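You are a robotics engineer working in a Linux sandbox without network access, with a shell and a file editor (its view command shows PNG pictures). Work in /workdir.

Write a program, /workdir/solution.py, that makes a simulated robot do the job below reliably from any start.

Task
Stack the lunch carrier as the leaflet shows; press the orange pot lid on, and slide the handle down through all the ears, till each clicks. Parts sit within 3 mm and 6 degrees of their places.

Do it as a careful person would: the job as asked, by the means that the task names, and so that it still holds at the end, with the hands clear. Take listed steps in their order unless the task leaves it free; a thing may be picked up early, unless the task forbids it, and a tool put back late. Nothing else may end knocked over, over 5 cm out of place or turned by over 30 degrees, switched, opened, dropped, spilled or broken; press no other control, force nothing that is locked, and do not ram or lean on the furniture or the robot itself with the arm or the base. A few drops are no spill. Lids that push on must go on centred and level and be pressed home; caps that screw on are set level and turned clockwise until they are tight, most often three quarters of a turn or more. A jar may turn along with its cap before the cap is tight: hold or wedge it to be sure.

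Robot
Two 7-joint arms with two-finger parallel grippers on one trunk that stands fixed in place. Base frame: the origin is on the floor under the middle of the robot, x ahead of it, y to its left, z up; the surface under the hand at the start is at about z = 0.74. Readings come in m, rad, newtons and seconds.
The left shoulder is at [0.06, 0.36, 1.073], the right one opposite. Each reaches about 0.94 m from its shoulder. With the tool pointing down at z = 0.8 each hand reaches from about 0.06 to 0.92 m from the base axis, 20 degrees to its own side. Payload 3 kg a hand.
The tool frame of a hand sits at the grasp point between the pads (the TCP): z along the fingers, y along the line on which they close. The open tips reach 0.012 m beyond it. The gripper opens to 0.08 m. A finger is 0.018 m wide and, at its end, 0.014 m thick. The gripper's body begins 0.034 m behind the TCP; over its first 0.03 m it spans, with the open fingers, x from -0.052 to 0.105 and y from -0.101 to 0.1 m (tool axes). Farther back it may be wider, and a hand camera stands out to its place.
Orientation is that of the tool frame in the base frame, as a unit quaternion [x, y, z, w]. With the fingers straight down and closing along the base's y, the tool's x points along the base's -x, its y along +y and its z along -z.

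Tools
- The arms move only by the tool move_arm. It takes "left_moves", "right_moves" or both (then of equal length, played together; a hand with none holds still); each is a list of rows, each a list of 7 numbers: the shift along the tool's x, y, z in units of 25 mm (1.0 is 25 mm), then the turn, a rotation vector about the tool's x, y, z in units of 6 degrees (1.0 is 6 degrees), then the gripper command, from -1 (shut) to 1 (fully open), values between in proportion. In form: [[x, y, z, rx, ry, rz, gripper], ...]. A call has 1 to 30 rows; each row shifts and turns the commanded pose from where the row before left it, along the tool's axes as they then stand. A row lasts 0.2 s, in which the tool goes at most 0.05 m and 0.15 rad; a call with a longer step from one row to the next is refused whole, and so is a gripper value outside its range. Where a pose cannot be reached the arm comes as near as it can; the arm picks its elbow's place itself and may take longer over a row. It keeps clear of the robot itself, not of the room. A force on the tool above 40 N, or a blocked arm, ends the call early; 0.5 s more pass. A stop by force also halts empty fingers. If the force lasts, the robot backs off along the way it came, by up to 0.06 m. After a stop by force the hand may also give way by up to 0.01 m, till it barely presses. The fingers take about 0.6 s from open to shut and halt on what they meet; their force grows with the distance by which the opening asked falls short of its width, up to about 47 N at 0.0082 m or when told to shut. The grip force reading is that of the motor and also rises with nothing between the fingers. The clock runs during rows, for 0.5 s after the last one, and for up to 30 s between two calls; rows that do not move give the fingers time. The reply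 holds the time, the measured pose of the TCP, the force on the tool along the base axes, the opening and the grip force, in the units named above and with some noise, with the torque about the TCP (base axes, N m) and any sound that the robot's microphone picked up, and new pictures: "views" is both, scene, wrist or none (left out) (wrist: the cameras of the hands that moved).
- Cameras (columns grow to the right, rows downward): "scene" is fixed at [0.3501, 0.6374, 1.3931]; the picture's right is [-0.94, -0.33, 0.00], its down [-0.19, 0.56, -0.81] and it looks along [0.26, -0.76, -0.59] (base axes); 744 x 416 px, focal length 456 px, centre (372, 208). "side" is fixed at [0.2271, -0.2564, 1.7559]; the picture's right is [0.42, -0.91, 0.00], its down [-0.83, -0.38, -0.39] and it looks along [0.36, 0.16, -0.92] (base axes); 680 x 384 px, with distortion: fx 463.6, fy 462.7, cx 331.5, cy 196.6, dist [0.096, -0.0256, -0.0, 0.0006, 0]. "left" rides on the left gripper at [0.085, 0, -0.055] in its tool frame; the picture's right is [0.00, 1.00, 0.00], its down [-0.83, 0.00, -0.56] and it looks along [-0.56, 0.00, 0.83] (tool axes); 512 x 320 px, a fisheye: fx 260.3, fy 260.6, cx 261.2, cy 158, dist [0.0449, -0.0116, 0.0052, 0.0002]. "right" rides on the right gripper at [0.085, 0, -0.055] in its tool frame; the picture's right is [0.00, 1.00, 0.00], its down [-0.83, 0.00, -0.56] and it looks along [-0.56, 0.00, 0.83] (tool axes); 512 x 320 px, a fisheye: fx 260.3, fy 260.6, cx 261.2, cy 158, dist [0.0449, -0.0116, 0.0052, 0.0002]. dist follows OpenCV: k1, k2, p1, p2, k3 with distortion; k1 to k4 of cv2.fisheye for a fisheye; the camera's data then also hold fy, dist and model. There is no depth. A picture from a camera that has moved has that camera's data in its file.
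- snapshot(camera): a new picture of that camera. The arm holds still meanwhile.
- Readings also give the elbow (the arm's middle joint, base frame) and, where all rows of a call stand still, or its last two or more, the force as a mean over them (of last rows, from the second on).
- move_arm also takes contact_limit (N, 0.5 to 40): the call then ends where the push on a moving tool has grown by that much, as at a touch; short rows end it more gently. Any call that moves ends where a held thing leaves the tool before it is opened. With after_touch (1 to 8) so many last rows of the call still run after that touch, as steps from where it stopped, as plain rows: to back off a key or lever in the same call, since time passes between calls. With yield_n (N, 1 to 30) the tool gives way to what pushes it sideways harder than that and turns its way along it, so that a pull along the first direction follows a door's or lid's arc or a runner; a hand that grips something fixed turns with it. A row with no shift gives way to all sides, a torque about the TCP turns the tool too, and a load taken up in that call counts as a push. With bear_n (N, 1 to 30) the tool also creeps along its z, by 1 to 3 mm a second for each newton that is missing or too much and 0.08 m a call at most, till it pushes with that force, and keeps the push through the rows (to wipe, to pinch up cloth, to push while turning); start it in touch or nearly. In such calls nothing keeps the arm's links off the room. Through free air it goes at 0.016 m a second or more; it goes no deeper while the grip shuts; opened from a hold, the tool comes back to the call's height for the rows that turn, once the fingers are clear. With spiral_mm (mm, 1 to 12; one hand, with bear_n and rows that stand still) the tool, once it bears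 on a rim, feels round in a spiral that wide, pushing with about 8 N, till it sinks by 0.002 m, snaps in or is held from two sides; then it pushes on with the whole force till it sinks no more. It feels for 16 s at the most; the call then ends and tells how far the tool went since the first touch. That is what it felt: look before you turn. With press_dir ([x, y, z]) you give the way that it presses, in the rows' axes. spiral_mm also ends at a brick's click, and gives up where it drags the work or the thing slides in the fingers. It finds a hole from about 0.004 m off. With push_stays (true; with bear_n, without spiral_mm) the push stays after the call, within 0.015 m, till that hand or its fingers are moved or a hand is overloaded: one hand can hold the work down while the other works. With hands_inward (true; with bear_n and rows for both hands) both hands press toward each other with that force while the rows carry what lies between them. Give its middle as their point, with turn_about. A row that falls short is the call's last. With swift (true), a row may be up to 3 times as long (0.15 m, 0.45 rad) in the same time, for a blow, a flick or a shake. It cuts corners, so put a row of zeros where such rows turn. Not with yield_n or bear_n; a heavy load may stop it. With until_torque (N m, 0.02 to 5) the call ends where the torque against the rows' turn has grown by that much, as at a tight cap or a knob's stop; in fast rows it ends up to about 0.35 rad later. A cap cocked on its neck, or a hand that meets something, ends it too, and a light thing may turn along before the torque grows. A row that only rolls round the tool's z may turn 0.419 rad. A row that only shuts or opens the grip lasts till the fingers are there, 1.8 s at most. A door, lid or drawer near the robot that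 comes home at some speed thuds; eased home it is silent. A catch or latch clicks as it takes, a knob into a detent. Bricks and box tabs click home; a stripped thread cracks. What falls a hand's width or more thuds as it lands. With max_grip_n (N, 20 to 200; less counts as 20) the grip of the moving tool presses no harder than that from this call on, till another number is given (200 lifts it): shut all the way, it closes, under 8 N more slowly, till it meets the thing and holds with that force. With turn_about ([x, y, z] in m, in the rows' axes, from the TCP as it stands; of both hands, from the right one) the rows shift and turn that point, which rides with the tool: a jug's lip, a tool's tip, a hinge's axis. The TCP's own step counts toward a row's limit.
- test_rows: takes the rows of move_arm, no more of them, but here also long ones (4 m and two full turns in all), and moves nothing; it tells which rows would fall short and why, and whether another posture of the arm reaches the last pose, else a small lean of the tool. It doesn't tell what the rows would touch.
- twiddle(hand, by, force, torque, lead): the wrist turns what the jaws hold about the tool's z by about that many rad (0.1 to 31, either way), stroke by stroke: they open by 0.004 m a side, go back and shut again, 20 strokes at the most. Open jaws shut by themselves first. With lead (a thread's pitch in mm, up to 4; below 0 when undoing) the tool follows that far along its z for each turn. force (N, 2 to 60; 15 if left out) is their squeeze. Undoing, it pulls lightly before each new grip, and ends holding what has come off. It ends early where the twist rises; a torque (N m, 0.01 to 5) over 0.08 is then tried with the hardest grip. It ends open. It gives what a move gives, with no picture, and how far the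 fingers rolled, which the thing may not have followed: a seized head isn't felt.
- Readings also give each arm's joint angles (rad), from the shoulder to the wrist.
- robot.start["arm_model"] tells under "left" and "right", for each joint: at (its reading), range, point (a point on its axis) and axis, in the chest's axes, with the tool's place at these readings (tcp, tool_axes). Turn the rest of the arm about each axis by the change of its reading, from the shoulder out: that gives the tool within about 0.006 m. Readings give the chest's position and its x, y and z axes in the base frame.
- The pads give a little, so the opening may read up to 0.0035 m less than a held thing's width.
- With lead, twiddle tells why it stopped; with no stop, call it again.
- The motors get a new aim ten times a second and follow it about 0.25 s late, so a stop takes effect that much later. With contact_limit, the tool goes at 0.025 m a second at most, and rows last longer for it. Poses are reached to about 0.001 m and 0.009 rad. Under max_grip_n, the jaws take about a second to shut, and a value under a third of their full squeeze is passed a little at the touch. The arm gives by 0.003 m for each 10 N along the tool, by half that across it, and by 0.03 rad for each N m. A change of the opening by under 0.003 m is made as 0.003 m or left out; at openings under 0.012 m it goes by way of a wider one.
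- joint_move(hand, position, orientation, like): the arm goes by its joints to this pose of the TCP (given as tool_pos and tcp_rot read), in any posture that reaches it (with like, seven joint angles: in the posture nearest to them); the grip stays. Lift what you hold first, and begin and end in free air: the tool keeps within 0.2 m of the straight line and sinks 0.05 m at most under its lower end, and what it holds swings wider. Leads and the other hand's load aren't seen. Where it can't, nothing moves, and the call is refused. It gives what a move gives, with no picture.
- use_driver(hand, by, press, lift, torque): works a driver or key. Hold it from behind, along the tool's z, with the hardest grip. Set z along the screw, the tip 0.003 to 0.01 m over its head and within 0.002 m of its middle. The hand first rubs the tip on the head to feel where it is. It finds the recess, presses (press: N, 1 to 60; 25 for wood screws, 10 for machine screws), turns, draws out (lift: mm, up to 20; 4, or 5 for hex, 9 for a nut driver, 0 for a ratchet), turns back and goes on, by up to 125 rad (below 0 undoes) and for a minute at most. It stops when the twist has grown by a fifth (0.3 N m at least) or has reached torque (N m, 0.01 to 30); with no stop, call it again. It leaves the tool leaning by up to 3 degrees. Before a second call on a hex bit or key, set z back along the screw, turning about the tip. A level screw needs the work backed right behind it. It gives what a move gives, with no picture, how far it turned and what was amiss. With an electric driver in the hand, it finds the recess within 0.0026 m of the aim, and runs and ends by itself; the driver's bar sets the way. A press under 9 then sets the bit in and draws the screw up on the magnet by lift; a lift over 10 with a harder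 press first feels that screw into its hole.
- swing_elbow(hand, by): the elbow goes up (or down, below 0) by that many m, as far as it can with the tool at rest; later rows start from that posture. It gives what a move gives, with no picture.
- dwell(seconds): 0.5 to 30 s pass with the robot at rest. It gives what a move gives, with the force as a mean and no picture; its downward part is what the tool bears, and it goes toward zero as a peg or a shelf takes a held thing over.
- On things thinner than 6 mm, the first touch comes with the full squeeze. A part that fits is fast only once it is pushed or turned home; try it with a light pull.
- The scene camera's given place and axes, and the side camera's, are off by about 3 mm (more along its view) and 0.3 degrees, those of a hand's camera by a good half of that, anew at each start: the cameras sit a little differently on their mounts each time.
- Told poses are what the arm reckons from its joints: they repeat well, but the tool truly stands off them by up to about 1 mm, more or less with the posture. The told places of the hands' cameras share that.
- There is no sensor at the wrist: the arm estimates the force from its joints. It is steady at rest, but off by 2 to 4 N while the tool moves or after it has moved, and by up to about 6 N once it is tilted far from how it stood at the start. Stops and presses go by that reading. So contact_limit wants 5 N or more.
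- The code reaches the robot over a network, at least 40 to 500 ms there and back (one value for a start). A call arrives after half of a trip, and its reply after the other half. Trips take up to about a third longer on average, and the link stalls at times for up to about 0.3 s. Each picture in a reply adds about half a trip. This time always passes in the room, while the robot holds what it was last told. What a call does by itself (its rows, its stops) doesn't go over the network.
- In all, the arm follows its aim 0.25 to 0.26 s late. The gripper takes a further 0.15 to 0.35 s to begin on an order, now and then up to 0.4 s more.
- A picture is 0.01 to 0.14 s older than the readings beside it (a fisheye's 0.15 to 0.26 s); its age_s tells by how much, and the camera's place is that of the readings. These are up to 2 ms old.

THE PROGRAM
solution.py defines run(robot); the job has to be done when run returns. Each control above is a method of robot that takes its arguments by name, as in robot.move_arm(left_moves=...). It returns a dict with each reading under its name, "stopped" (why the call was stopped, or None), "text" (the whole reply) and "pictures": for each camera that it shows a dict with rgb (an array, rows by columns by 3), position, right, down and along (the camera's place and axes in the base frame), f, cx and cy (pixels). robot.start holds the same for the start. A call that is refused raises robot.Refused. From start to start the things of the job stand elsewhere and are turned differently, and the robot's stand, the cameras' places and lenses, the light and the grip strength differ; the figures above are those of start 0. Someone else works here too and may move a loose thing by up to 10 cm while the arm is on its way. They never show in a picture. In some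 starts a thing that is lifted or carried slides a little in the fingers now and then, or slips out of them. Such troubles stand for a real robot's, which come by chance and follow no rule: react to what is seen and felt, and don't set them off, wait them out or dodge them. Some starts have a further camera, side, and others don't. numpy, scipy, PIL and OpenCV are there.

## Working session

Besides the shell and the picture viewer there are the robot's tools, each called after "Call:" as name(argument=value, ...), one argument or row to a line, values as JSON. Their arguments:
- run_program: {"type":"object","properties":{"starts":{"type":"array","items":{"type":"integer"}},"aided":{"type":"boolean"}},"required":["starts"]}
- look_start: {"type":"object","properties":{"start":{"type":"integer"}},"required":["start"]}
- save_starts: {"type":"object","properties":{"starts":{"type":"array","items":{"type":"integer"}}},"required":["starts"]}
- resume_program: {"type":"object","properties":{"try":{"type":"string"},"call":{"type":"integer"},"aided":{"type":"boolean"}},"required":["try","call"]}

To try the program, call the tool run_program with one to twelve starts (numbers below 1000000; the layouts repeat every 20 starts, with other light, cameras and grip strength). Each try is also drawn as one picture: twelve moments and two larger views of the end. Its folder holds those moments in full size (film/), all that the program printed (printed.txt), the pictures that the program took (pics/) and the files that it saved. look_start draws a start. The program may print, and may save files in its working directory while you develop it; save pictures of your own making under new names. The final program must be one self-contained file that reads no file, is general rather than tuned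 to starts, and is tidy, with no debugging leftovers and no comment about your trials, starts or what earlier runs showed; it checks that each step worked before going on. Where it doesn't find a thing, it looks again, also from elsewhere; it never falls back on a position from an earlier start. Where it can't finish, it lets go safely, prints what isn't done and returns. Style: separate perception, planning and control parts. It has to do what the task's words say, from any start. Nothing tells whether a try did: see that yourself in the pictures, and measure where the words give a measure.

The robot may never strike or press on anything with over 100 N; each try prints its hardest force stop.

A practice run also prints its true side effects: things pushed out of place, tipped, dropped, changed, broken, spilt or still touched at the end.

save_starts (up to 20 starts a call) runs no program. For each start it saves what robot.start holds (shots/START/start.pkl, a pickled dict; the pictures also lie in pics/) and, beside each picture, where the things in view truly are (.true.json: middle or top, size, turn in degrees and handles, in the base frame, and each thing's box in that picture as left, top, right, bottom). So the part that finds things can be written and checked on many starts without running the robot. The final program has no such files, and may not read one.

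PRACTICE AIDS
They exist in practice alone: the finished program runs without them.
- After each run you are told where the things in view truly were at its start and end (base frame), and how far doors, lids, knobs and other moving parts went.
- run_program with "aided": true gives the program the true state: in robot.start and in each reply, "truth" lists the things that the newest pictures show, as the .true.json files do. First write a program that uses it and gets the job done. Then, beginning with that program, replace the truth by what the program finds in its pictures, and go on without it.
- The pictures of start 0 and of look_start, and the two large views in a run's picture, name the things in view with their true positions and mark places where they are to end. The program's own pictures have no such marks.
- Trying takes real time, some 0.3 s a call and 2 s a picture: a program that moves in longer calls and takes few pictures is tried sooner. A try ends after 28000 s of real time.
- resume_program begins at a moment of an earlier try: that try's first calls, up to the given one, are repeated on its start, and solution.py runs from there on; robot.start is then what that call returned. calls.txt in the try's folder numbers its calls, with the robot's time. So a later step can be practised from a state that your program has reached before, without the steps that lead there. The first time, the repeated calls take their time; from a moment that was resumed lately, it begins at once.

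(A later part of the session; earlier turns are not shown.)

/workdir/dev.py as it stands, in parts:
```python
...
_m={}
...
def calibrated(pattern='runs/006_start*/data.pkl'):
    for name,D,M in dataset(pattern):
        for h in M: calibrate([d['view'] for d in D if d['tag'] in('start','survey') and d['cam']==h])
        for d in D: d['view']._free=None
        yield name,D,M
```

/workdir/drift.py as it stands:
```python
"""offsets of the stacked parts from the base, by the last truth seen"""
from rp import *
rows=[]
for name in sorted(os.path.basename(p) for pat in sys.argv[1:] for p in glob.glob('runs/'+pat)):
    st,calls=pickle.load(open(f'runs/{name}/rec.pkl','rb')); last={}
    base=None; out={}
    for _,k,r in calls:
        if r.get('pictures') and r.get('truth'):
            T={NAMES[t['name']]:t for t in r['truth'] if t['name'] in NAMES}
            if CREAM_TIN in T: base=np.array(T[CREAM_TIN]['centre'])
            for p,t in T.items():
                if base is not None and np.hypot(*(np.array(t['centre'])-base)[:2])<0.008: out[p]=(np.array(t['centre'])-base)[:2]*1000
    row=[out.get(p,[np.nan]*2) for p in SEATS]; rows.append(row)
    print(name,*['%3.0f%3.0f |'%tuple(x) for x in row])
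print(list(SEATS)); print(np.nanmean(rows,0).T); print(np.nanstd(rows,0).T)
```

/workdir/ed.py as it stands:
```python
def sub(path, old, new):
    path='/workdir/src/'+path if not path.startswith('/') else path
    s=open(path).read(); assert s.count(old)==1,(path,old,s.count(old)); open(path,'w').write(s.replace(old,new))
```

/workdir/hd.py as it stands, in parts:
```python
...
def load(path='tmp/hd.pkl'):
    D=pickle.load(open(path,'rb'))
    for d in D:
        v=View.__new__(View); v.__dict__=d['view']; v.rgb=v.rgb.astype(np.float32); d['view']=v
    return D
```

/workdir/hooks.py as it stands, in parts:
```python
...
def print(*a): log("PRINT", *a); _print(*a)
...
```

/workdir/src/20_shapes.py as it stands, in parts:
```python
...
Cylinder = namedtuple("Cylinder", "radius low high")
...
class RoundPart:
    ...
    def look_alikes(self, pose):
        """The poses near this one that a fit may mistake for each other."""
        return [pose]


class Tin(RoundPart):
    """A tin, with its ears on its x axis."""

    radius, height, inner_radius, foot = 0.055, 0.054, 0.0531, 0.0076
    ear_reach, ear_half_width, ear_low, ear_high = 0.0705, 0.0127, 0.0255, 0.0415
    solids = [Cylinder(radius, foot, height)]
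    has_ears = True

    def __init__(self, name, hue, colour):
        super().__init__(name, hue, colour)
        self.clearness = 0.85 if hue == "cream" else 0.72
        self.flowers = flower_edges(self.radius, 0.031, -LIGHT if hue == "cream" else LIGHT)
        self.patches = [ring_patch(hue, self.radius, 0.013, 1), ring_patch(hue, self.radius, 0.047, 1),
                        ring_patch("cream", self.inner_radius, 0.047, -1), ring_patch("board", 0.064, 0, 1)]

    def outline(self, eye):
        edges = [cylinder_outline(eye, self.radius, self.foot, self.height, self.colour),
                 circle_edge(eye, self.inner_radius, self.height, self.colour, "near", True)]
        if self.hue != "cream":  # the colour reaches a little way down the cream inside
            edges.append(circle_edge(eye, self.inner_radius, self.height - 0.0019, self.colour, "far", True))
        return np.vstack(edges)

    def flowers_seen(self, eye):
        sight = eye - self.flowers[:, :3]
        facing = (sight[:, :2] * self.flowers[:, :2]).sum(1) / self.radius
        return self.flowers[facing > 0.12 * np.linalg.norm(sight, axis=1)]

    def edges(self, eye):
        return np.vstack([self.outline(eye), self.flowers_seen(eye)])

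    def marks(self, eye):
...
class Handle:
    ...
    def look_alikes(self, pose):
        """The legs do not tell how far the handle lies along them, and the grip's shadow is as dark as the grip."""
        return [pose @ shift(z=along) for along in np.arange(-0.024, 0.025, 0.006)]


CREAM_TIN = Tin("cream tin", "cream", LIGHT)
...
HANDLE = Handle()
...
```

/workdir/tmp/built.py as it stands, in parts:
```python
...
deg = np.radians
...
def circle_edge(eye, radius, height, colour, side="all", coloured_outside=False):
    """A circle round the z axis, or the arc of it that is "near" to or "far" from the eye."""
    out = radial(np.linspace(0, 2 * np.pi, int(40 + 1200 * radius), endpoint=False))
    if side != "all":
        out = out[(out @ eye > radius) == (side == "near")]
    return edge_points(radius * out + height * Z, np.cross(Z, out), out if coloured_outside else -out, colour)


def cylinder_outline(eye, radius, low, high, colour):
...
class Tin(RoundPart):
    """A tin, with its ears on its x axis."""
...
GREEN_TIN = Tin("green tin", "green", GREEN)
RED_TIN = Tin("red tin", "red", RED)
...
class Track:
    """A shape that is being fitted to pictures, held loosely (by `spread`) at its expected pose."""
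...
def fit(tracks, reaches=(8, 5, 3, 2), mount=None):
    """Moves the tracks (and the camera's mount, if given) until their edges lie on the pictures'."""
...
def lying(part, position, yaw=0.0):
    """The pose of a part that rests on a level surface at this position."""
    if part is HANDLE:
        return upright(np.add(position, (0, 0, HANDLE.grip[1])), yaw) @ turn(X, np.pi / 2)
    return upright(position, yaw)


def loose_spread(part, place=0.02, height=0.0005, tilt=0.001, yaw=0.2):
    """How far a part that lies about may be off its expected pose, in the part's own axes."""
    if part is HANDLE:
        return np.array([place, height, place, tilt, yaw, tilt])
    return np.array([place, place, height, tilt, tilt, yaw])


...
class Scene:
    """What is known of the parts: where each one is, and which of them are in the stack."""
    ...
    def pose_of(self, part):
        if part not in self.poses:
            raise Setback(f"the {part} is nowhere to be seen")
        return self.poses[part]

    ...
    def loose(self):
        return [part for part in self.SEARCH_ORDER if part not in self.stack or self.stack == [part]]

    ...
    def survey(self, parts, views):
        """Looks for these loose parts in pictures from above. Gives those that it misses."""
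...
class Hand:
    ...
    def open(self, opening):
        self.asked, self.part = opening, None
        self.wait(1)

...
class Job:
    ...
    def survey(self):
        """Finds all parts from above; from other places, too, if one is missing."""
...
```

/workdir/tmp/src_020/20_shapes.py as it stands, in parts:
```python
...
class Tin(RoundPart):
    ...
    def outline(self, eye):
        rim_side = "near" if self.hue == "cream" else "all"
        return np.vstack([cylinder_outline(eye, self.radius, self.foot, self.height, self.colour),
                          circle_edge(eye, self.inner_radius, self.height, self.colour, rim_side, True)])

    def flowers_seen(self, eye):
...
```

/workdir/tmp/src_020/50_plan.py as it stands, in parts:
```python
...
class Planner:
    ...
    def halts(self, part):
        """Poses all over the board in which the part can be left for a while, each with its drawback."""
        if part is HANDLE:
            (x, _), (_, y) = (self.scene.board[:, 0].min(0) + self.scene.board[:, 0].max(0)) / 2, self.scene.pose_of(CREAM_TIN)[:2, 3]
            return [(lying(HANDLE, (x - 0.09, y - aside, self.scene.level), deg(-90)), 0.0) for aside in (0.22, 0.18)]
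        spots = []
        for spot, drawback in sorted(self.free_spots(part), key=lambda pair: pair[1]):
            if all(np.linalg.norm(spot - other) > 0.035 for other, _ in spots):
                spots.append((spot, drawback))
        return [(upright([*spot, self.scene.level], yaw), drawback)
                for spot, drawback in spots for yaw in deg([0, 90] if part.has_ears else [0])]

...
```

```bash
cd /workdir && python - <<'E'
from ed import sub
sub('20_shapes.py','''        self.clearness = 0.85 if hue == "cream" else 0.72
''','')
sub('20_shapes.py','''    solids = [Cylinder(radius, foot, height)]
    has_ears = True
''','''    solids = [Cylinder(radius, foot, height)]
    has_ears, clearness = True, 0.82
''')
sub('50_plan.py','''            (x, _), (_, y) = (self.scene.board[:, 0].min(0) + self.scene.board[:, 0].max(0)) / 2, self.scene.pose_of(CREAM_TIN)[:2, 3]
            return [(lying(HANDLE, (x - 0.09, y - aside, self.scene.level), deg(-90)), 0.0) for aside in (0.22, 0.18)]
''','''            ahead, y = self.scene.board[:, 0, 0], self.scene.pose_of(CREAM_TIN)[1, 3]
            x = (ahead.min() + ahead.max() - HANDLE.leg_length) / 2
            return [(lying(HANDLE, (x, y - aside, self.scene.level), deg(-90)), 0.0) for aside in (0.22, 0.18)]
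''')
E
cat > t18.py <<'E'
from dev import *
import dev,time
LOG=[]
_s=dev._m['search']
def search(part,*a,**k):
    r=_s(part,*a,**k); LOG.append(float(round(r[0],2))); return r
dev._m['search']=search
for name,D,M in calibrated():
    S=[d for d in D if d['tag']=='survey']; V=[d['view'] for d in S]; sc=Scene(); t0=time.time(); LOG.clear()
    miss=sc.survey(sc.loose(),V)
    print(name,miss,round(sc.level*1000,1),np.array([np.linalg.norm((sc.poses[p]-T)[:3,3])*1000 for p,T in S[0]['poses'].items()]),LOG,f'{time.time()-t0:.0f}s',flush=True)
E
./build.sh; time python t18.py
```

```text
006_start20 [] 753.0 [2.35 1.12 2.19 1.38 2.29 1.89 1.77 2.27] [0.9, 0.92, 0.62, 0.74, 0.74, 0.93, 0.9, 0.86] 18s
006_start21 [] 754.0 [2.58 3.24 2.55 3.15 3.21 2.49 1.53 0.68] [0.79, 0.96, 0.65, 0.7, 0.85, 1.05, 0.95, 0.87] 17s
006_start22 [] 753.2 [0.8  2.42 1.96 1.85 1.28 1.67 1.85 2.59] [0.95, 0.83, 0.63, 0.77, 0.68, 0.91, 0.86, 0.61] 11s
006_start23 [] 751.8 [1.57 3.24 2.45 2.16 1.69 2.86 3.6 ] [0.93, 0.82, 0.59, 0.61, 0.62, 0.69, 0.86, 0.76, 0.72] 14s
006_start24 [] 756.3 [ 4.91  5.79 10.11  5.12  5.42  1.97  3.2   3.98] [0.68, 0.93, 0.6, 0.65, 0.81, 0.86, 0.82, 0.73] 14s
006_start25 [] 753.2 [3.19 3.58 3.28 2.82 3.67 2.64 2.21 0.91] [0.74, 0.97, 0.45, 0.49, 0.6, 0.86, 0.88, 0.92, 0.76] 18s
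006_start26 [] 753.9 [2.7  2.86 3.31 2.71 2.82 2.93 1.38 0.93] [0.91, 0.96, 0.67, 0.62, 0.84, 1.03, 0.84, 0.84] 12s
006_start27 [] 753.0 [2.86 1.69 0.97 1.54 3.69 1.48 2.8  2.09] [0.85, 0.89, 0.55, 0.53, 0.56, 0.58, 0.74, 0.88, 0.75, 0.74] 12s
006_start28 [] 752.5 [0.45 2.32 0.45 0.67 1.8  1.17 1.16 1.83] [0.71, 0.99, 0.67, 0.76, 0.86, 1.05, 0.82, 0.9] 11s
006_start29 [] 753.1 [1.88 2.84 1.24 1.3  2.18 1.34 2.28 2.15] [0.88, 0.91, 0.55, 0.51, 0.55, 0.5, 0.71, 0.76, 0.67, 0.6] 13s
006_start32 [] 755.4 [ 3.65  4.29  5.09  3.4   3.92  6.38  5.36 12.65] [0.67, 0.71, 0.41, 0.35, 0.37, 0.36, 0.51, 0.65, 0.72, 0.59, 0.54, 0.63] 14s
006_start34 [] 755.8 [4.36 5.87 3.53 3.99 4.52 3.23 2.09 4.7 ] [0.75, 0.77, 0.47, 0.49, 0.51, 0.47, 0.7, 0.92, 0.74, 0.68] 13s
real	2m47.570s
user	2m43.535s
sys	0m4.097s
```

```bash
cd /workdir && cat > t31.py <<'E'
from dev import *
import dev
m=dev._m
def variant(near,far,inner=0.0531):
    def outline(self, eye):
        edges = [cylinder_outline(eye, self.radius, self.foot, self.height, self.colour)]
        if near: edges.append(circle_edge(eye, inner, self.height, self.colour, "near", True))
        if far and self.hue != "cream": edges.append(circle_edge(eye, inner, self.height - 0.0019, self.colour, "far", True))
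        return np.vstack(edges)
    return outline
R={}
for name,D,M in calibrated():
    S=[d for d in D if d['tag']=='survey']; V=[d['view'] for d in S]; P=S[0]['poses']
    for key in ((1,1),(1,0),(0,0),(1,0,.0524)):
        Tin.outline=variant(*key)
        for p in (CREAM_TIN,GREEN_TIN,RED_TIN):
            t=Track(p.outline,P[p],V,loose_spread(p,height=0.01,tilt=0.01),[]); fit([t],(10,8,5,3,2))
            R.setdefault((key,p.name),[]).append(np.r_[t.support,(t.pose-P[p])[:3,3]*1000])
for k,a in R.items(): a=np.array(a); print(k,'sup',a[:,0].min().round(2),a[:,0].mean().round(2),'err',a[:,1:].mean(0),a[:,1:].std(0))
E
python t31.py
```

```text
((1, 1), 'cream tin') sup 0.7 0.85 err [-1.51  0.29  1.59] [1.08 0.88 1.27]
((1, 1), 'green tin') sup 0.54 0.65 err [-1.64  0.14  2.19] [1.06 1.2  1.44]
((1, 1), 'red tin') sup 0.51 0.68 err [-0.85 -0.25  1.59] [0.78 1.2  1.61]
((1, 0), 'cream tin') sup 0.7 0.85 err [-1.51  0.29  1.59] [1.08 0.88 1.27]
((1, 0), 'green tin') sup 0.63 0.78 err [-1.48  0.47  3.33] [1.05 1.27 1.53]
((1, 0), 'red tin') sup 0.57 0.82 err [-0.78  0.25  2.87] [0.82 1.09 1.35]
((0, 0), 'cream tin') sup 0.71 0.86 err [-1.48  0.22  1.38] [1.03 0.9  1.24]
((0, 0), 'green tin') sup 0.59 0.75 err [-1.64  0.45  3.72] [1.12 1.34 1.48]
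((0, 0), 'red tin') sup 0.58 0.81 err [-0.74  0.23  2.86] [0.85 1.06 1.31]
((1, 0, 0.0524), 'cream tin') sup 0.72 0.87 err [-1.38  0.22  1.21] [1.07 0.88 1.23]
((1, 0, 0.0524), 'green tin') sup 0.64 0.78 err [-1.42  0.51  2.97] [1.03 1.23 1.55]
((1, 0, 0.0524), 'red tin') sup 0.57 0.83 err [-0.78  0.32  2.47] [0.78 1.03 1.42]
```

```bash
cd /workdir && python - <<'E'
from ed import sub
sub('20_shapes.py','''        edges = [cylinder_outline(eye, self.radius, self.foot, self.height, self.colour),
                 circle_edge(eye, self.inner_radius, self.height, self.colour, "near", True)]
        if self.hue != "cream":  # the colour reaches a little way down the cream inside
            edges.append(circle_edge(eye, self.inner_radius, self.height - 0.0019, self.colour, "far", True))
        return np.vstack(edges)
''','''        return np.vstack([cylinder_outline(eye, self.radius, self.foot, self.height, self.colour),
                          circle_edge(eye, self.inner_radius, self.height, self.colour, "near", True)])
''')
sub('20_shapes.py','''        return np.vstack([self.outline(eye), self.flowers_seen(eye)])
''','''        edges = [self.outline(eye), self.flowers_seen(eye)]
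        if self.hue != "cream":  # the colour reaches a little way down the cream inside
            edges.append(circle_edge(eye, self.inner_radius, self.height - 0.0019, self.colour, "far", True))
        return np.vstack(edges)
''')
E
./build.sh; python t30.py | head -26 | grep tin
```

```text
cream tin        held                                    11 sup [0.58 0.59 0.77] share 0.67 err [0.62 1.19] yaw [0.25 0.56]
cream tin        loose                                   50 sup [0.7  0.82 0.88] share 0.68 err [0.53 1.3 ] yaw [0.27 1.  ]
cream tin        stack under green tin                   30 sup [0.66 0.71 0.78] share 0.58 err [0.62 0.95] yaw [0.33 0.93]
cream tin        stack under green tin seated            15 sup [0.69 0.8  0.86] share 0.4 err [0.6  1.09] yaw [0.28 0.94]
green tin        held                                    45 sup [0.76 0.78 0.8 ] share 0.64 err [0.57 1.46] yaw [0.22 0.73]
green tin        loose                                   35 sup [0.81 0.86 0.92] share 0.8 err [0.52 1.74] yaw [0.21 0.72]
green tin        stack                                   15 sup [0.79 0.84 0.88] share 0.89 err [0.52 1.06] yaw [0.59 0.95]
green tin        stack under red tin                     30 sup [0.58 0.65 0.78] share 0.41 err [0.64 1.37] yaw [0.27 0.93]
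green tin        stack under red tin seated              15 sup [0.67 0.72 0.83] share 0.28 err [0.5  1.32] yaw [0.35 0.89]
green tin        stack under yellow inner lid            30 sup [0.66 0.68 0.71] share 0.42 err [0.56 1.14] yaw [0.27 0.97]
red tin          held                                    45 sup [0.69 0.74 0.85] share 0.61 err [0.51 1.31] yaw [0.29 0.66]
red tin          loose                                   32 sup [0.76 0.86 0.94] share 0.86 err [0.47 1.71] yaw [0.27 0.55]
red tin          stack                                   15 sup [0.75 0.79 0.88] share 0.89 err [0.55 1.72] yaw [0.21 1.09]
red tin          stack under cream top lid               32 sup [0.66 0.68 0.74] share 0.33 err [0.55 1.02] yaw [0.34 0.85]
red tin          stack under cream top lid seated        22 sup [0.29 0.31 0.41] share 0.23 err [0.61 1.96] yaw [0.24 1.76]
red tin          stack under orange pot lid              32 sup [0.71 0.77 0.82] share 0.64 err [0.53 1.08] yaw [0.33 1.18]
red tin          stack under sambal pot                  30 sup [0.74 0.83 0.88] share 0.67 err [0.48 1.35] yaw [0.29 1.06]
```

Call:
run_program(
  starts=[49,53,15,16,17,18,19,47,50,11],
  aided=true,
)

```text
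start 49: the program ran to its end; ended at 345 s after 202 calls; force stops 0; side effects: none; picture: runs/021_start49/film.png
truly, at the start (base frame, m): cream rice tin middle [0.602, -0.276, 0.779], turned -105.0 degrees; green vegetable tin middle [0.635, -0.03, 0.779], turned -90.0 degrees; yellow inner lid middle [0.669, 0.13, 0.761], turned 119.0 degrees; red tempeh tin middle [0.441, -0.054, 0.779], turned 135.0 degrees; sambal pot middle [0.45, -0.2, 0.766], turned -90.0 degrees; cream top lid middle [0.456, 0.194, 0.768], turned -9.0 degrees; orange pot lid middle [0.45, -0.29, 0.757], turned -90.0 degrees; strap handle middle [0.56, -0.46, 0.76], turned -90.0 degrees; lunch carrier leaflet middle [0.881, 0.018, 0.873], turned -96.0 degrees; grey work board middle [0.55, -0.23, 0.746], turned -90.0 degrees
truly, at the end (base frame, m): cream rice tin middle [0.601, -0.276, 0.779], turned 175.0 degrees; green vegetable tin middle [0.601, -0.275, 0.827], turned 175.0 degrees; yellow inner lid middle [0.601, -0.276, 0.836], turned 114.0 degrees; red tempeh tin middle [0.601, -0.276, 0.875], turned 176.0 degrees; sambal pot middle [0.601, -0.275, 0.868], turned -93.0 degrees; cream top lid middle [0.601, -0.276, 0.912], turned -27.0 degrees; orange pot lid middle [0.601, -0.275, 0.88], turned -78.0 degrees; strap handle middle [0.601, -0.276, 0.877], turned 176.0 degrees
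The carrier is stacked; pot lid and handle clicked.

start 53: the program ran to its end; ended at 476 s after 248 calls; force stops 0; side effects: none; picture: runs/021_start53/film.png
truly, at the start (base frame, m): cream rice tin middle [0.68, -0.157, 0.779], turned 107.0 degrees; green vegetable tin middle [0.691, 0.067, 0.779], turned -90.0 degrees; yellow inner lid middle [0.691, 0.222, 0.761], turned -90.0 degrees; red tempeh tin middle [0.512, 0.039, 0.779], turned 148.0 degrees; sambal pot middle [0.505, -0.102, 0.766], turned -90.0 degrees; cream top lid middle [0.521, 0.282, 0.768], turned -36.0 degrees; orange pot lid middle [0.521, -0.223, 0.757], turned -150.0 degrees; strap handle middle [0.614, -0.363, 0.76], turned -90.0 degrees; grey work board middle [0.605, -0.132, 0.746], turned -90.0 degrees
truly, at the end (base frame, m): cream rice tin middle [0.679, -0.157, 0.779], turned 176.0 degrees; green vegetable tin middle [0.68, -0.156, 0.827], turned 176.0 degrees; yellow inner lid middle [0.679, -0.157, 0.836], turned -82.0 degrees; red tempeh tin middle [0.679, -0.157, 0.875], turned 176.0 degrees; sambal pot middle [0.679, -0.157, 0.868], turned -94.0 degrees; cream top lid middle [0.679, -0.156, 0.912], turned -63.0 degrees; orange pot lid middle [0.679, -0.157, 0.88], turned -179.0 degrees; strap handle middle [0.679, -0.157, 0.877], turned 176.0 degrees
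Setback with the cream top lid: the cream top lid slipped out of the fingers.
The carrier is stacked; pot lid and handle clicked.

start 15: the program ran to its end; ended at 373 s after 204 calls; force stops 0; side effects: none; picture: runs/021_start15/film.png
truly, at the start (base frame, m): cream rice tin middle [0.645, -0.121, 0.779], turned -175.0 degrees; green vegetable tin middle [0.721, 0.06, 0.779], turned -84.0 degrees; yellow inner lid middle [0.675, 0.215, 0.761], turned -88.0 degrees; red tempeh tin middle [0.479, 0.032, 0.779], turned -93.0 degrees; sambal pot middle [0.527, -0.102, 0.766], turned 16.0 degrees; cream top lid middle [0.516, 0.232, 0.768], turned -54.0 degrees; orange pot lid middle [0.503, -0.205, 0.757], turned -88.0 degrees; strap handle middle [0.618, -0.372, 0.76], turned -88.0 degrees; grey work board middle [0.601, -0.142, 0.746], turned -88.0 degrees
truly, at the end (base frame, m): cream rice tin middle [0.662, -0.141, 0.779], turned 174.0 degrees; green vegetable tin middle [0.661, -0.14, 0.827], turned -6.0 degrees; yellow inner lid middle [0.662, -0.141, 0.836], turned -106.0 degrees; red tempeh tin middle [0.661, -0.141, 0.875], turned 173.0 degrees; sambal pot middle [0.66, -0.142, 0.868], turned 39.0 degrees; cream top lid middle [0.66, -0.142, 0.912], turned -73.0 degrees; orange pot lid middle [0.66, -0.142, 0.88], turned -94.0 degrees; strap handle middle [0.662, -0.141, 0.877], turned 174.0 degrees
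The carrier is stacked; pot lid and handle clicked.

start 16: the program ran to its end; ended at 382 s after 230 calls; force stops 0; side effects: none; picture: runs/021_start16/film.png
truly, at the start (base frame, m): cream rice tin middle [0.674, -0.21, 0.779], turned -93.0 degrees; green vegetable tin middle [0.643, 0.028, 0.779], turned -91.0 degrees; yellow inner lid middle [0.646, 0.183, 0.761], turned -91.0 degrees; red tempeh tin middle [0.501, 0.012, 0.779], turned -74.0 degrees; sambal pot middle [0.496, -0.144, 0.766], turned -11.0 degrees; cream top lid middle [0.446, 0.189, 0.768], turned -4.0 degrees; orange pot lid middle [0.501, -0.225, 0.757], turned 93.0 degrees; strap handle middle [0.559, -0.401, 0.76], turned -91.0 degrees; lunch carrier leaflet middle [0.861, 0.117, 0.873], turned -88.0 degrees; grey work board middle [0.554, -0.17, 0.746], turned -91.0 degrees
truly, at the end (base frame, m): cream rice tin middle [0.672, -0.21, 0.779], turned 175.0 degrees; green vegetable tin middle [0.672, -0.21, 0.827], turned 175.0 degrees; yellow inner lid middle [0.672, -0.21, 0.836], turned -69.0 degrees; red tempeh tin middle [0.672, -0.21, 0.875], turned -5.0 degrees; sambal pot middle [0.671, -0.211, 0.868], turned -30.0 degrees; cream top lid middle [0.672, -0.21, 0.912], turned -22.0 degrees; orange pot lid middle [0.671, -0.211, 0.88], turned 89.0 degrees; strap handle middle [0.672, -0.21, 0.877], turned 175.0 degrees
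The carrier is stacked; pot lid and handle clicked.

start 17: the program ran to its end; ended at 417 s after 221 calls; force stops 0; side effects: none; picture: runs/021_start17/film.png
truly, at the start (base frame, m): cream rice tin middle [0.742, -0.134, 0.779], turned 87.0 degrees; green vegetable tin middle [0.747, 0.024, 0.779], turned -90.0 degrees; yellow inner lid middle [0.748, 0.179, 0.761], turned -90.0 degrees; red tempeh tin middle [0.534, -0.015, 0.779], turned 114.0 degrees; sambal pot middle [0.587, -0.161, 0.766], turned -50.0 degrees; cream top lid middle [0.524, 0.204, 0.768], turned 69.0 degrees; orange pot lid middle [0.664, -0.266, 0.757], turned 63.0 degrees; strap handle middle [0.671, -0.406, 0.76], turned -90.0 degrees; grey work board middle [0.662, -0.176, 0.746], turned -90.0 degrees; lunch carrier leaflet middle [0.961, 0.115, 0.873], turned -92.0 degrees
truly, at the end (base frame, m): cream rice tin middle [0.741, -0.135, 0.779], turned 176.0 degrees; green vegetable tin middle [0.741, -0.136, 0.827], turned -4.0 degrees; yellow inner lid middle [0.741, -0.136, 0.836], turned -81.0 degrees; red tempeh tin middle [0.741, -0.137, 0.875], turned 176.0 degrees; sambal pot middle [0.741, -0.137, 0.868], turned -54.0 degrees; cream top lid middle [0.742, -0.137, 0.912], turned 52.0 degrees; orange pot lid middle [0.741, -0.137, 0.88], turned 29.0 degrees; strap handle middle [0.741, -0.135, 0.877], turned 176.0 degrees
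The carrier is stacked; pot lid and handle clicked.

start 18: the program ran to its end; ended at 354 s after 201 calls; force stops 0; side effects: none; picture: runs/021_start18/film.png
truly, at the start (base frame, m): cream rice tin middle [0.618, -0.178, 0.779], turned 91.0 degrees; green vegetable tin middle [0.641, 0.014, 0.779], turned -178.0 degrees; yellow inner lid middle [0.632, 0.181, 0.761], turned -90.0 degrees; red tempeh tin middle [0.427, 0.035, 0.779], turned -19.0 degrees; sambal pot middle [0.504, -0.08, 0.766], turned -101.0 degrees; cream top lid middle [0.445, 0.221, 0.768], turned -137.0 degrees; orange pot lid middle [0.495, -0.26, 0.757], turned 35.0 degrees; strap handle middle [0.556, -0.404, 0.76], turned -90.0 degrees; grey work board middle [0.547, -0.174, 0.746], turned -90.0 degrees
truly, at the end (base frame, m): cream rice tin middle [0.618, -0.178, 0.779], turned 176.0 degrees; green vegetable tin middle [0.617, -0.178, 0.827], turned 176.0 degrees; yellow inner lid middle [0.618, -0.179, 0.836], turned -95.0 degrees; red tempeh tin middle [0.617, -0.179, 0.875], turned -4.0 degrees; sambal pot middle [0.617, -0.178, 0.868], turned -76.0 degrees; cream top lid middle [0.618, -0.179, 0.912], turned -155.0 degrees; orange pot lid middle [0.617, -0.178, 0.88], turned 0.0 degrees; strap handle middle [0.618, -0.178, 0.877], turned 176.0 degrees
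The carrier is stacked; pot lid and handle clicked.

start 19: the program ran to its end; ended at 417 s after 205 calls; force stops 0; side effects: none; picture: runs/021_start19/film.png
truly, at the start (base frame, m): cream rice tin middle [0.64, -0.08, 0.779], turned -90.0 degrees; green vegetable tin middle [0.68, 0.096, 0.779], turned -86.0 degrees; yellow inner lid middle [0.685, 0.275, 0.761], turned -90.0 degrees; red tempeh tin middle [0.463, 0.171, 0.779], turned -107.0 degrees; sambal pot middle [0.536, -0.046, 0.766], turned -2.0 degrees; cream top lid middle [0.543, 0.346, 0.768], turned 157.0 degrees; orange pot lid middle [0.545, -0.14, 0.757], turned -11.0 degrees; strap handle middle [0.61, -0.31, 0.76], turned -90.0 degrees; grey work board middle [0.6, -0.08, 0.746], turned -90.0 degrees; lunch carrier leaflet middle [0.897, 0.166, 0.873], turned -93.0 degrees
truly, at the end (base frame, m): cream rice tin middle [0.67, -0.08, 0.779], turned -4.0 degrees; green vegetable tin middle [0.67, -0.08, 0.827], turned 176.0 degrees; yellow inner lid middle [0.67, -0.08, 0.836], turned -108.0 degrees; red tempeh tin middle [0.67, -0.08, 0.875], turned 176.0 degrees; sambal pot middle [0.67, -0.08, 0.868], turned 24.0 degrees; cream top lid middle [0.67, -0.079, 0.912], turned 141.0 degrees; orange pot lid middle [0.67, -0.08, 0.88], turned -31.0 degrees; strap handle middle [0.67, -0.08, 0.877], turned 175.0 degrees
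The carrier is stacked; pot lid and handle clicked.

start 47: the program ran to its end; ended at 432 s after 209 calls; force stops 0; side effects: none; picture: runs/021_start47/film.png
truly, at the start (base frame, m): cream rice tin middle [0.609, -0.093, 0.779], turned 117.0 degrees; green vegetable tin middle [0.585, 0.12, 0.779], turned -90.0 degrees; yellow inner lid middle [0.606, 0.294, 0.761], turned 34.0 degrees; red tempeh tin middle [0.406, 0.115, 0.779], turned 8.0 degrees; sambal pot middle [0.409, -0.023, 0.766], turned -7.0 degrees; cream top lid middle [0.408, 0.325, 0.768], turned -153.0 degrees; orange pot lid middle [0.44, -0.149, 0.757], turned -166.0 degrees; strap handle middle [0.51, -0.31, 0.76], turned -90.0 degrees; grey work board middle [0.5, -0.08, 0.746], turned -90.0 degrees; lunch carrier leaflet middle [0.869, 0.15, 0.873], turned -94.0 degrees
truly, at the end (base frame, m): cream rice tin middle [0.608, -0.094, 0.779], turned 174.0 degrees; green vegetable tin middle [0.608, -0.094, 0.827], turned 174.0 degrees; yellow inner lid middle [0.608, -0.094, 0.836], turned 15.0 degrees; red tempeh tin middle [0.609, -0.093, 0.875], turned -6.0 degrees; sambal pot middle [0.61, -0.093, 0.868], turned 2.0 degrees; cream top lid middle [0.609, -0.094, 0.912], turned -172.0 degrees; orange pot lid middle [0.61, -0.093, 0.88], turned -172.0 degrees; strap handle middle [0.608, -0.094, 0.877], turned 174.0 degrees
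The carrier is stacked; pot lid and handle clicked.

start 50: the program ran to its end; ended at 544 s after 290 calls; force stops 0; side effects: none; picture: runs/021_start50/film.png
truly, at the start (base frame, m): cream rice tin middle [0.551, -0.11, 0.779], turned -85.0 degrees; green vegetable tin middle [0.583, 0.139, 0.779], turned -90.0 degrees; yellow inner lid middle [0.582, 0.294, 0.761], turned -90.0 degrees; red tempeh tin middle [0.423, 0.138, 0.779], turned -90.0 degrees; sambal pot middle [0.431, 0.007, 0.766], turned -171.0 degrees; cream top lid middle [0.397, 0.31, 0.768], turned -136.0 degrees; orange pot lid middle [0.398, -0.122, 0.757], turned -90.0 degrees; strap handle middle [0.508, -0.292, 0.76], turned -90.0 degrees; lunch carrier leaflet middle [0.816, 0.185, 0.873], turned -94.0 degrees; grey work board middle [0.498, -0.062, 0.746], turned -90.0 degrees
truly, at the end (base frame, m): cream rice tin middle [0.556, -0.125, 0.779], turned -1.0 degrees; green vegetable tin middle [0.556, -0.127, 0.827], turned 178.0 degrees; yellow inner lid middle [0.556, -0.126, 0.836], turned -104.0 degrees; red tempeh tin middle [0.557, -0.127, 0.875], turned 178.0 degrees; sambal pot middle [0.557, -0.127, 0.868], turned -176.0 degrees; cream top lid middle [0.557, -0.126, 0.912], turned -151.0 degrees; orange pot lid middle [0.557, -0.126, 0.88], turned -90.0 degrees; strap handle middle [0.556, -0.125, 0.877], turned 178.0 degrees
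Setback with the green tin: the green tin slipped out of the fingers.
Setback with the red tin: the green tin is not where it was.
Setback with the handle: the handle slipped out of the fingers.
The carrier is stacked; pot lid and handle clicked.

start 11: the program ran to its end; ended at 434 s after 222 calls; force stops 0; side effects: none; picture: runs/021_start11/film.png
truly, at the start (base frame, m): cream rice tin middle [0.668, -0.164, 0.779], turned -89.0 degrees; green vegetable tin middle [0.633, 0.107, 0.779], turned -90.0 degrees; yellow inner lid middle [0.633, 0.262, 0.761], turned -90.0 degrees; red tempeh tin middle [0.449, 0.061, 0.779], turned 84.0 degrees; sambal pot middle [0.445, -0.05, 0.766], turned -76.0 degrees; cream top lid middle [0.491, 0.291, 0.768], turned 47.0 degrees; orange pot lid middle [0.485, -0.166, 0.757], turned -132.0 degrees; strap handle middle [0.555, -0.323, 0.76], turned -90.0 degrees; lunch carrier leaflet middle [0.91, 0.163, 0.873], turned -89.0 degrees; grey work board middle [0.547, -0.093, 0.746], turned -90.0 degrees
truly, at the end (base frame, m): cream rice tin middle [0.667, -0.164, 0.779], turned -5.0 degrees; green vegetable tin middle [0.668, -0.164, 0.827], turned 175.0 degrees; yellow inner lid middle [0.667, -0.163, 0.836], turned -83.0 degrees; red tempeh tin middle [0.667, -0.163, 0.875], turned -5.0 degrees; sambal pot middle [0.667, -0.163, 0.868], turned -82.0 degrees; cream top lid middle [0.667, -0.163, 0.912], turned 29.0 degrees; orange pot lid middle [0.667, -0.163, 0.88], turned -138.0 degrees; strap handle middle [0.667, -0.164, 0.877], turned 175.0 degrees
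The carrier is stacked; pot lid and handle clicked.
```

```bash
cd /workdir; cp -r src tmp/src_021; grep -n "" runs/021_start50/log.txt | sed -n '/add red tin/,/add sambal/p' | cut -c1-150; grep -h "fit #" runs/021_*/log.txt | awk '{for(i=1;i<=NF;i++) if($i=="sup") s=$(i+1); if (s<0.6) print}' | cut -c1-120
```

```text
80:#95 add red tin
81:   route red tin 0.3 right last lean 0 [ 549.7 -108.7  848.2]
82:     fit #100 red tin sup 0.93 sh 0.93 g [0] d [ 0.9  1.2 -0.8 -0.1 -0.  -1.8] z 751.4
83:     fit #100 red tin sup 0.94 sh 0.93 g [0] d [ 0.  -0.   0.  -0.1 -0.  -0.1] z 751.4
84:#100 take right red tin
85:   feel #101 False [-0.5 -0.2 -0.2 -0.1  0.  -0.2] F [1.2, 0.2, 0.1] z 827.8
86:     fit #102 red tin sup 0.89 sh 0.87 g [0] d [-0.2  0.2 -0.7 -0.  -0.1  0.1] z 751.3
87:     fit #102 red tin sup 0.88 sh 0.87 g [0] d [ 0. -0.  0. -0. -0.  0.] z 751.3
88:   feel #104 False [-0.1 -0.6 -0.4  0.3  0.1 -0.1] F [0.5, -1.1, 0.0] z 797.8
89:   shut 0.0027 33.8
90:#107 put_in_stack right
91:     fit #110 red tin sup 0.84 sh 0.78 g [2] d [ -0.2  -3.  -18.1  -3.5   0.6   0.8] z 857.2
92:     fit #110 green tin sup 0.11 sh 0.26 g [0] d [-2.8  3.   0.  -0.  -0.   0.7] z 800.2
93:PRINT Setback with the red tin: the green tin is not where it was.
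94:#110 free_hands
95:#110 set_down right
96:     fit #114 red tin sup 0.83 sh 0.78 g [0] d [-0.3 -0.4 -0.4 -0.6  0.6 -0.1] z 825.9
97:   #115 stopped in row 23 (right hand): the force on the tool changed by as mu
98:   feel #115 True [-0.6  0.5 -4.  -0.3  0.  -0.1] F [0.9, 0.6, -1.5] z 812.9
99:     fit #118 red tin sup 0.82 sh 0.92 g [0] d [ 0.6  0.5 -0.3 -0.4 -0.2 -0.3] z 751.5
100:     fit #118 red tin sup 0.84 sh 0.92 g [0] d [ 0.1 -0.2  0.1 -0.2 -0.1  0. ] z 751.7
101:#120 survey
102:     fit #130 green tin sup 0.79 sh 1.00 g [0] d [-7.  16.1 -1.7  0.   0.   4.1] z 798.5
103:     search green tin 0.69 {'on_board': False} [ 555.3 -125.   800.6]
104:   stack moved [-7.2 15.6  0.4  0.   0.   0. ]
105:   stack moved [0.  0.  0.  0.  0.  4.2]
106:   found level 751.9 missing []
107:   route red tin 0.0 left last lean 0 [ 555.3 -125.   848.2]
108:     fit #133 red tin sup 0.87 sh 0.93 g [0] d [ 1.  -2.  -0.1  0.3  0.2  0.1] z 751.8
109:     fit #133 red tin sup 0.88 sh 0.93 g [0] d [-0.1  0.2  0.2  0.2  0.2 -0.2] z 752.0
110:#133 take left red tin
111:   feel #134 False [ 0.6 -0.4  0.5 -0.1 -0.2 -0.3] F [1.5, 0.2, 1.9] z 827.8
112:     fit #135 red tin sup 0.80 sh 0.87 g [0] d [-0.   0.   0.3  0.4  0.2  0.3] z 752.2
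113:     fit #135 red tin sup 0.81 sh 0.87 g [0] d [-0.1  0.1  0.1  0.1  0.1  0. ] z 752.3
114:   feel #137 False [-0.   0.2 -0.4  0.1  0.3  0.1] F [2.3, -1.7, 0.9] z 799.0
115:   shut 0.0027 34.3
116:#140 put_in_stack left
117:     fit #143 red tin sup 0.77 sh 0.75 g [0] d [-0.2  0.9 -0.1  0.2 -0.3 -0.6] z 878.2
118:     fit #143 green tin sup 0.81 sh 0.49 g [0] d [-0.4  1.5  0.  -0.  -0.   0.2] z 800.2
119:   stack moved [-0.4  1.5  0.  -0.  -0.   0.2]
120:   feel #144 False [ 0.1 -0.4  0.3 -0.  -0.4  0.2] F [1.1, -1.0, -1.7] z 907.3
121:     fit #145 red tin sup 0.80 sh 0.75 g [0] d [ 0.   0.2  0.1  0.  -0.   0.3] z 861.1
122:     fit #145 green tin sup 0.77 sh 0.49 g [0] d [ 0.   0.1  0.  -0.  -0.   0.1] z 800.2
123:   feel #146 False [ 0.5  0.4  0.6 -0.  -0.  -0.1] F [1.5, -1.1, -1.8] z 901.9
124:   feel #147 False [-0.4  0.3 -1.9  0.   0.1 -0.1] F [0.9, -0.1, 4.7] z 894.9
125:     fit #148 red tin sup 0.79 sh 0.75 g [0] d [-0.1  0.2  0.   0.1  0.   0.2] z 848.7
126:     fit #148 green tin sup 0.82 sh 0.34 g [0] d [-0.2 -0.4 -0.   0.   0.   0.1] z 800.2
127:   seated? red tin True [ 0.9  0.   0.5  0.1  0.1 -0.2] from base [-0.1 -0.2  0.2]
128:     fit #151 red tin sup 0.88 sh 0.90 g [0] d [ 0.2 -0.2  0.2  0.6  0.4 -1.3] z 848.3
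129:   seated? red tin True [ 0.2 -0.2  0.2  0.6  0.4 -1.3] from base [-0.8 -0.4 -0.9]
130:#151 add sambal pot
     fit #108 green tin sup 0.58 sh 0.48 g [0] d [ 0.  -0.1 -0.1  0.   0.   0.1] z 800.3
     fit #182 red tin sup 0.40 sh 0.55 g [0] d [-0.1 -0.1 -0.   0.  -0.   0.2] z 848.3
     fit #162 red tin sup 0.43 sh 0.55 g [0] d [ 0.2  0.2 -0.  -0.  -0.   0.1] z 847.9
     fit #190 red tin sup 0.41 sh 0.55 g [0] d [ 0.3 -0.1 -0.  -0.   0.   0.2] z 847.7
     fit #179 red tin sup 0.44 sh 0.57 g [0] d [-0.1  0.3  0.   0.  -0.   0.3] z 848.7
     fit #162 red tin sup 0.48 sh 0.57 g [0] d [-0.1 -0.1  0.   0.  -0.   0.1] z 847.8
     fit #163 red tin sup 0.45 sh 0.56 g [0] d [ 0.2  0.2  0.   0.  -0.  -0.1] z 847.9
     fit #167 red tin sup 0.51 sh 0.40 g [0] d [-0.1  0.3 -0.   0.  -0.   0. ] z 847.8
     fit #163 red tin sup 0.41 sh 0.55 g [0] d [-0.   0.2 -0.  -0.  -0.   0.3] z 848.0
     fit #110 green tin sup 0.11 sh 0.26 g [0] d [-2.8  3.   0.  -0.  -0.   0.7] z 800.2
     fit #224 red tin sup 0.58 sh 0.41 g [0] d [-0.3 -0.4  0.   0.   0.   0.4] z 848.2
     fit #207 red tin sup 0.44 sh 0.48 g [0] d [ 0.1 -0.2  0.  -0.   0.  -0.1] z 848.5
     fit #225 handle sup 0.55 sh 0.57 g [] d [-0.   0.3 -0.4  0.1  0.  -0. ] z 1147.2
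```

View /workdir/runs/021_start50/film.png

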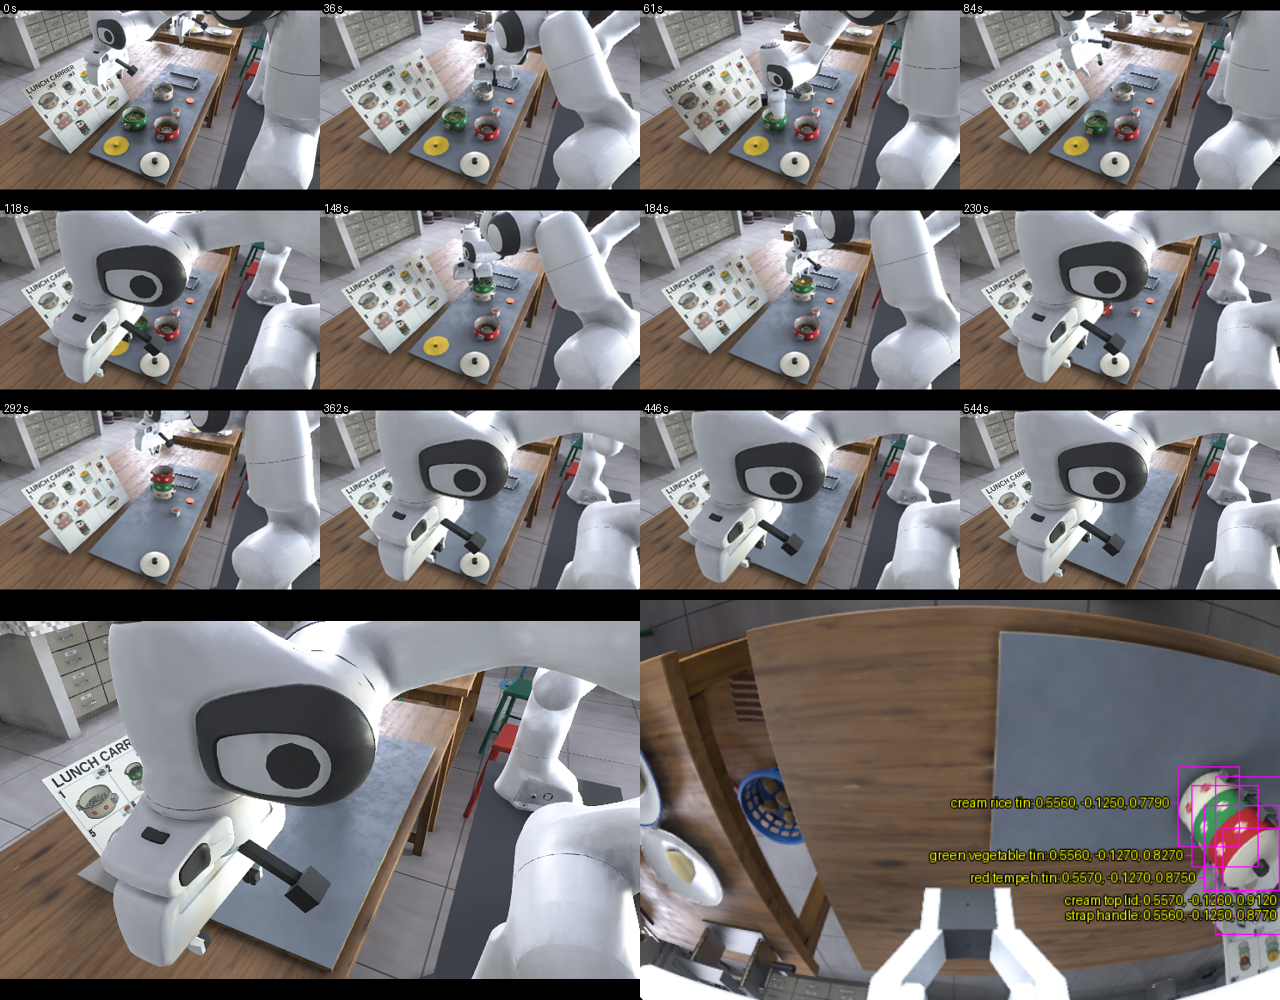

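```bash
cd /workdir && python - <<'E'
import pickle,glob,numpy as np
np.set_printoptions(precision=2,suppress=True,linewidth=200)
for f in sorted(glob.glob('runs/02[01]_*/rec.pkl')):
    st,calls=pickle.load(open(f,'rb')); P=st['pictures']
    r=calls[-1][2]
    print(f[5:17],np.array(P['scene']['position']),np.array(P['scene']['along']),np.array(P['side']['position']) if 'side' in P else '', 'chest',np.array(st['chest position']),'Lstart',np.array(st['left_tool_pos']),'Rstart',np.array(st['right_tool_pos']),'elbow',np.array(r['left_elbow']))
E
grep -h "fit #" runs/0{19,20,21}_*/log.txt | awk '/d \[/{print}' | python -c "
import sys,re
for l in sys.stdin:
    m=re.search(r'd \[(.*?)\] z (.*)',l); d=list(map(float,m.group(1).split()))
    if float(m.group(2))>775 and d[2]<-3 and 'handle' not in l: print(l.strip())"
```

```text
020_start41/ [0.35 0.68 1.5 ] [ 0.24 -0.65 -0.72] [ 0.68 -0.07  1.83] chest [-0.    0.    1.07] Lstart [0.57 0.24 1.06] Rstart [ 0.58 -0.21  1.06] elbow [-0.06  0.37  1.37]
020_start42/ [0.25 0.59 1.4 ] [ 0.27 -0.72 -0.64] [ 0.57 -0.32  1.79] chest [-0.    0.    1.07] Lstart [0.48 0.06 1.04] Rstart [ 0.43 -0.39  1.08] elbow [-0.06  0.36  1.38]
020_start44/ [0.07 0.57 1.36] [ 0.59 -0.6  -0.55] [ 0.47 -0.15  1.79] chest [-0.    0.    1.07] Lstart [0.57 0.24 1.07] Rstart [ 0.48 -0.23  1.03] elbow [-0.05  0.34  1.38]
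020_start46/ [ 0.77 -0.79  1.5 ] [-0.16  0.69 -0.71] [0.08 1.55 2.26] chest [ 0.   -0.    1.07] Lstart [0.55 0.12 1.04] Rstart [ 0.43 -0.29  1.07] elbow [-0.07  0.4   1.37]
020_start47/ [0.24 0.7  1.47] [ 0.29 -0.69 -0.67] [ 0.2  -0.04  1.8 ] chest [ 0.   -0.    1.07] Lstart [0.61 0.3  1.11] Rstart [ 0.58 -0.21  1.06] elbow [-0.08  0.41  1.36]
020_start48/ [0.12 0.66 1.42] [ 0.46 -0.66 -0.6 ] [ 0.14 -0.01  1.77] chest [-0.    0.    1.07] Lstart [0.64 0.24 1.07] Rstart [ 0.53 -0.22  1.03] elbow [-0.07  0.38  1.37]
020_start49/ [ 1.01 -0.42  1.63] [-0.47  0.33 -0.82] [ 0.11 -0.22  2.13] chest [0.   0.   1.07] Lstart [0.61 0.02 1.02] Rstart [ 0.51 -0.44  1.05] elbow [-0.04  0.31  1.38]
020_start50/ [0.18 0.74 1.42] [ 0.33 -0.73 -0.6 ] [ 0.5  -0.22  1.81] chest [-0.   -0.    1.07] Lstart [0.62 0.2  1.01] Rstart [ 0.49 -0.25  1.05] elbow [-0.07  0.39  1.37]
020_start51/ [0.24 0.66 1.51] [ 0.39 -0.59 -0.71] [0.17 0.02 2.16] chest [-0.   -0.    1.07] Lstart [0.64 0.18 1.05] Rstart [ 0.58 -0.36  1.  ] elbow [-0.07  0.39  1.37]
020_start52/ [ 0.2  -0.79  1.4 ] [ 0.26  0.74 -0.62] [ 0.15 -0.17  1.76] chest [ 0.   -0.    1.07] Lstart [0.63 0.15 1.07] Rstart [ 0.6  -0.35  1.01] elbow [-0.08  0.42  1.36]
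020_start53/ [1.13 0.32 1.54] [-0.57 -0.32 -0.75] [ 0.32 -0.09  1.84] chest [-0.    0.    1.07] Lstart [0.5  0.14 1.08] Rstart [ 0.49 -0.29  1.03] elbow [-0.07  0.37  1.37]
020_start54/ [0.37 0.54 1.49] [ 0.28 -0.66 -0.7 ] [ 0.45 -0.25  1.81] chest [ 0.   -0.    1.07] Lstart [0.41 0.04 1.09] Rstart [ 0.48 -0.33  1.09] elbow [-0.08  0.41  1.37]
021_start11/ [ 1.12 -0.12  1.61] [-0.61  0.17 -0.78] [-0.09 -0.92  2.21] chest [-0.   -0.    1.07] Lstart [0.64 0.19 1.06] Rstart [ 0.45 -0.29  1.04] elbow [-0.07  0.39  1.37]
021_start15/ [ 1.08 -0.31  1.63] [-0.5   0.3  -0.82] [ 0.4  -0.08  1.82] chest [0.   0.   1.07] Lstart [0.5  0.17 1.02] Rstart [ 0.53 -0.32  1.08] elbow [-0.07  0.39  1.37]
021_start16/ [ 1.11 -0.19  1.63] [-0.61  0.14 -0.78] [ 0.15 -0.1   1.79] chest [-0.   -0.    1.07] Lstart [0.62 0.15 1.1 ] Rstart [ 0.52 -0.43  1.01] elbow [-0.07  0.39  1.37]
021_start17/ [0.1  0.86 1.62] [ 0.46 -0.65 -0.61] [ 0.89 -0.3   1.8 ] chest [ 0.   -0.    1.07] Lstart [0.61 0.12 1.08] Rstart [ 0.58 -0.37  1.04] elbow [-0.07  0.39  1.37]
021_start18/ [0.21 0.53 1.51] [ 0.35 -0.61 -0.71] [0.75 0.07 1.78] chest [-0.   -0.    1.07] Lstart [0.41 0.05 1.11] Rstart [ 0.44 -0.27  1.02] elbow [-0.08  0.42  1.36]
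021_start19/ [0.13 1.18 2.01] [ 0.26 -0.65 -0.71] [ 0.9  -0.01  1.75] chest [ 0.   -0.    1.07] Lstart [0.58 0.28 1.09] Rstart [ 0.55 -0.19  1.01] elbow [-0.07  0.39  1.37]
021_start47/ [0.24 0.7  1.47] [ 0.29 -0.69 -0.67] [ 0.2  -0.04  1.8 ] chest [ 0.   -0.    1.07] Lstart [0.61 0.3  1.11] Rstart [ 0.58 -0.21  1.06] elbow [-0.07  0.38  1.37]
021_start49/ [ 1.01 -0.42  1.63] [-0.47  0.33 -0.82] [ 0.11 -0.22  2.13] chest [0.   0.   1.07] Lstart [0.61 0.02 1.02] Rstart [ 0.51 -0.44  1.05] elbow [-0.06  0.38  1.37]
021_start50/ [0.18 0.74 1.42] [ 0.33 -0.73 -0.6 ] [ 0.5  -0.22  1.81] chest [-0.   -0.    1.07] Lstart [0.62 0.2  1.01] Rstart [ 0.49 -0.25  1.05] elbow [-0.07  0.39  1.37]
021_start53/ [1.13 0.32 1.54] [-0.57 -0.32 -0.75] [ 0.32 -0.09  1.84] chest [-0.    0.    1.07] Lstart [0.5  0.14 1.08] Rstart [ 0.49 -0.29  1.03] elbow [-0.07  0.39  1.37]
fit #204 cream top lid sup 0.90 sh 0.72 g [0] d [-0.1 -0.2 -7.1  0.  -0.2  0. ] z 914.6
fit #105 yellow inner lid sup 0.98 sh 0.76 g [0] d [-0.5 -0.6 -6.7  0.3  0.4 -0. ] z 866.1
fit #110 red tin sup 0.84 sh 0.78 g [2] d [ -0.2  -3.  -18.1  -3.5   0.6   0.8] z 857.2
fit #101 red tin sup 0.90 sh 0.77 g [0] d [ 0.4  0.3 -8.5  0.1 -1.2 -0.3] z 867.0
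```

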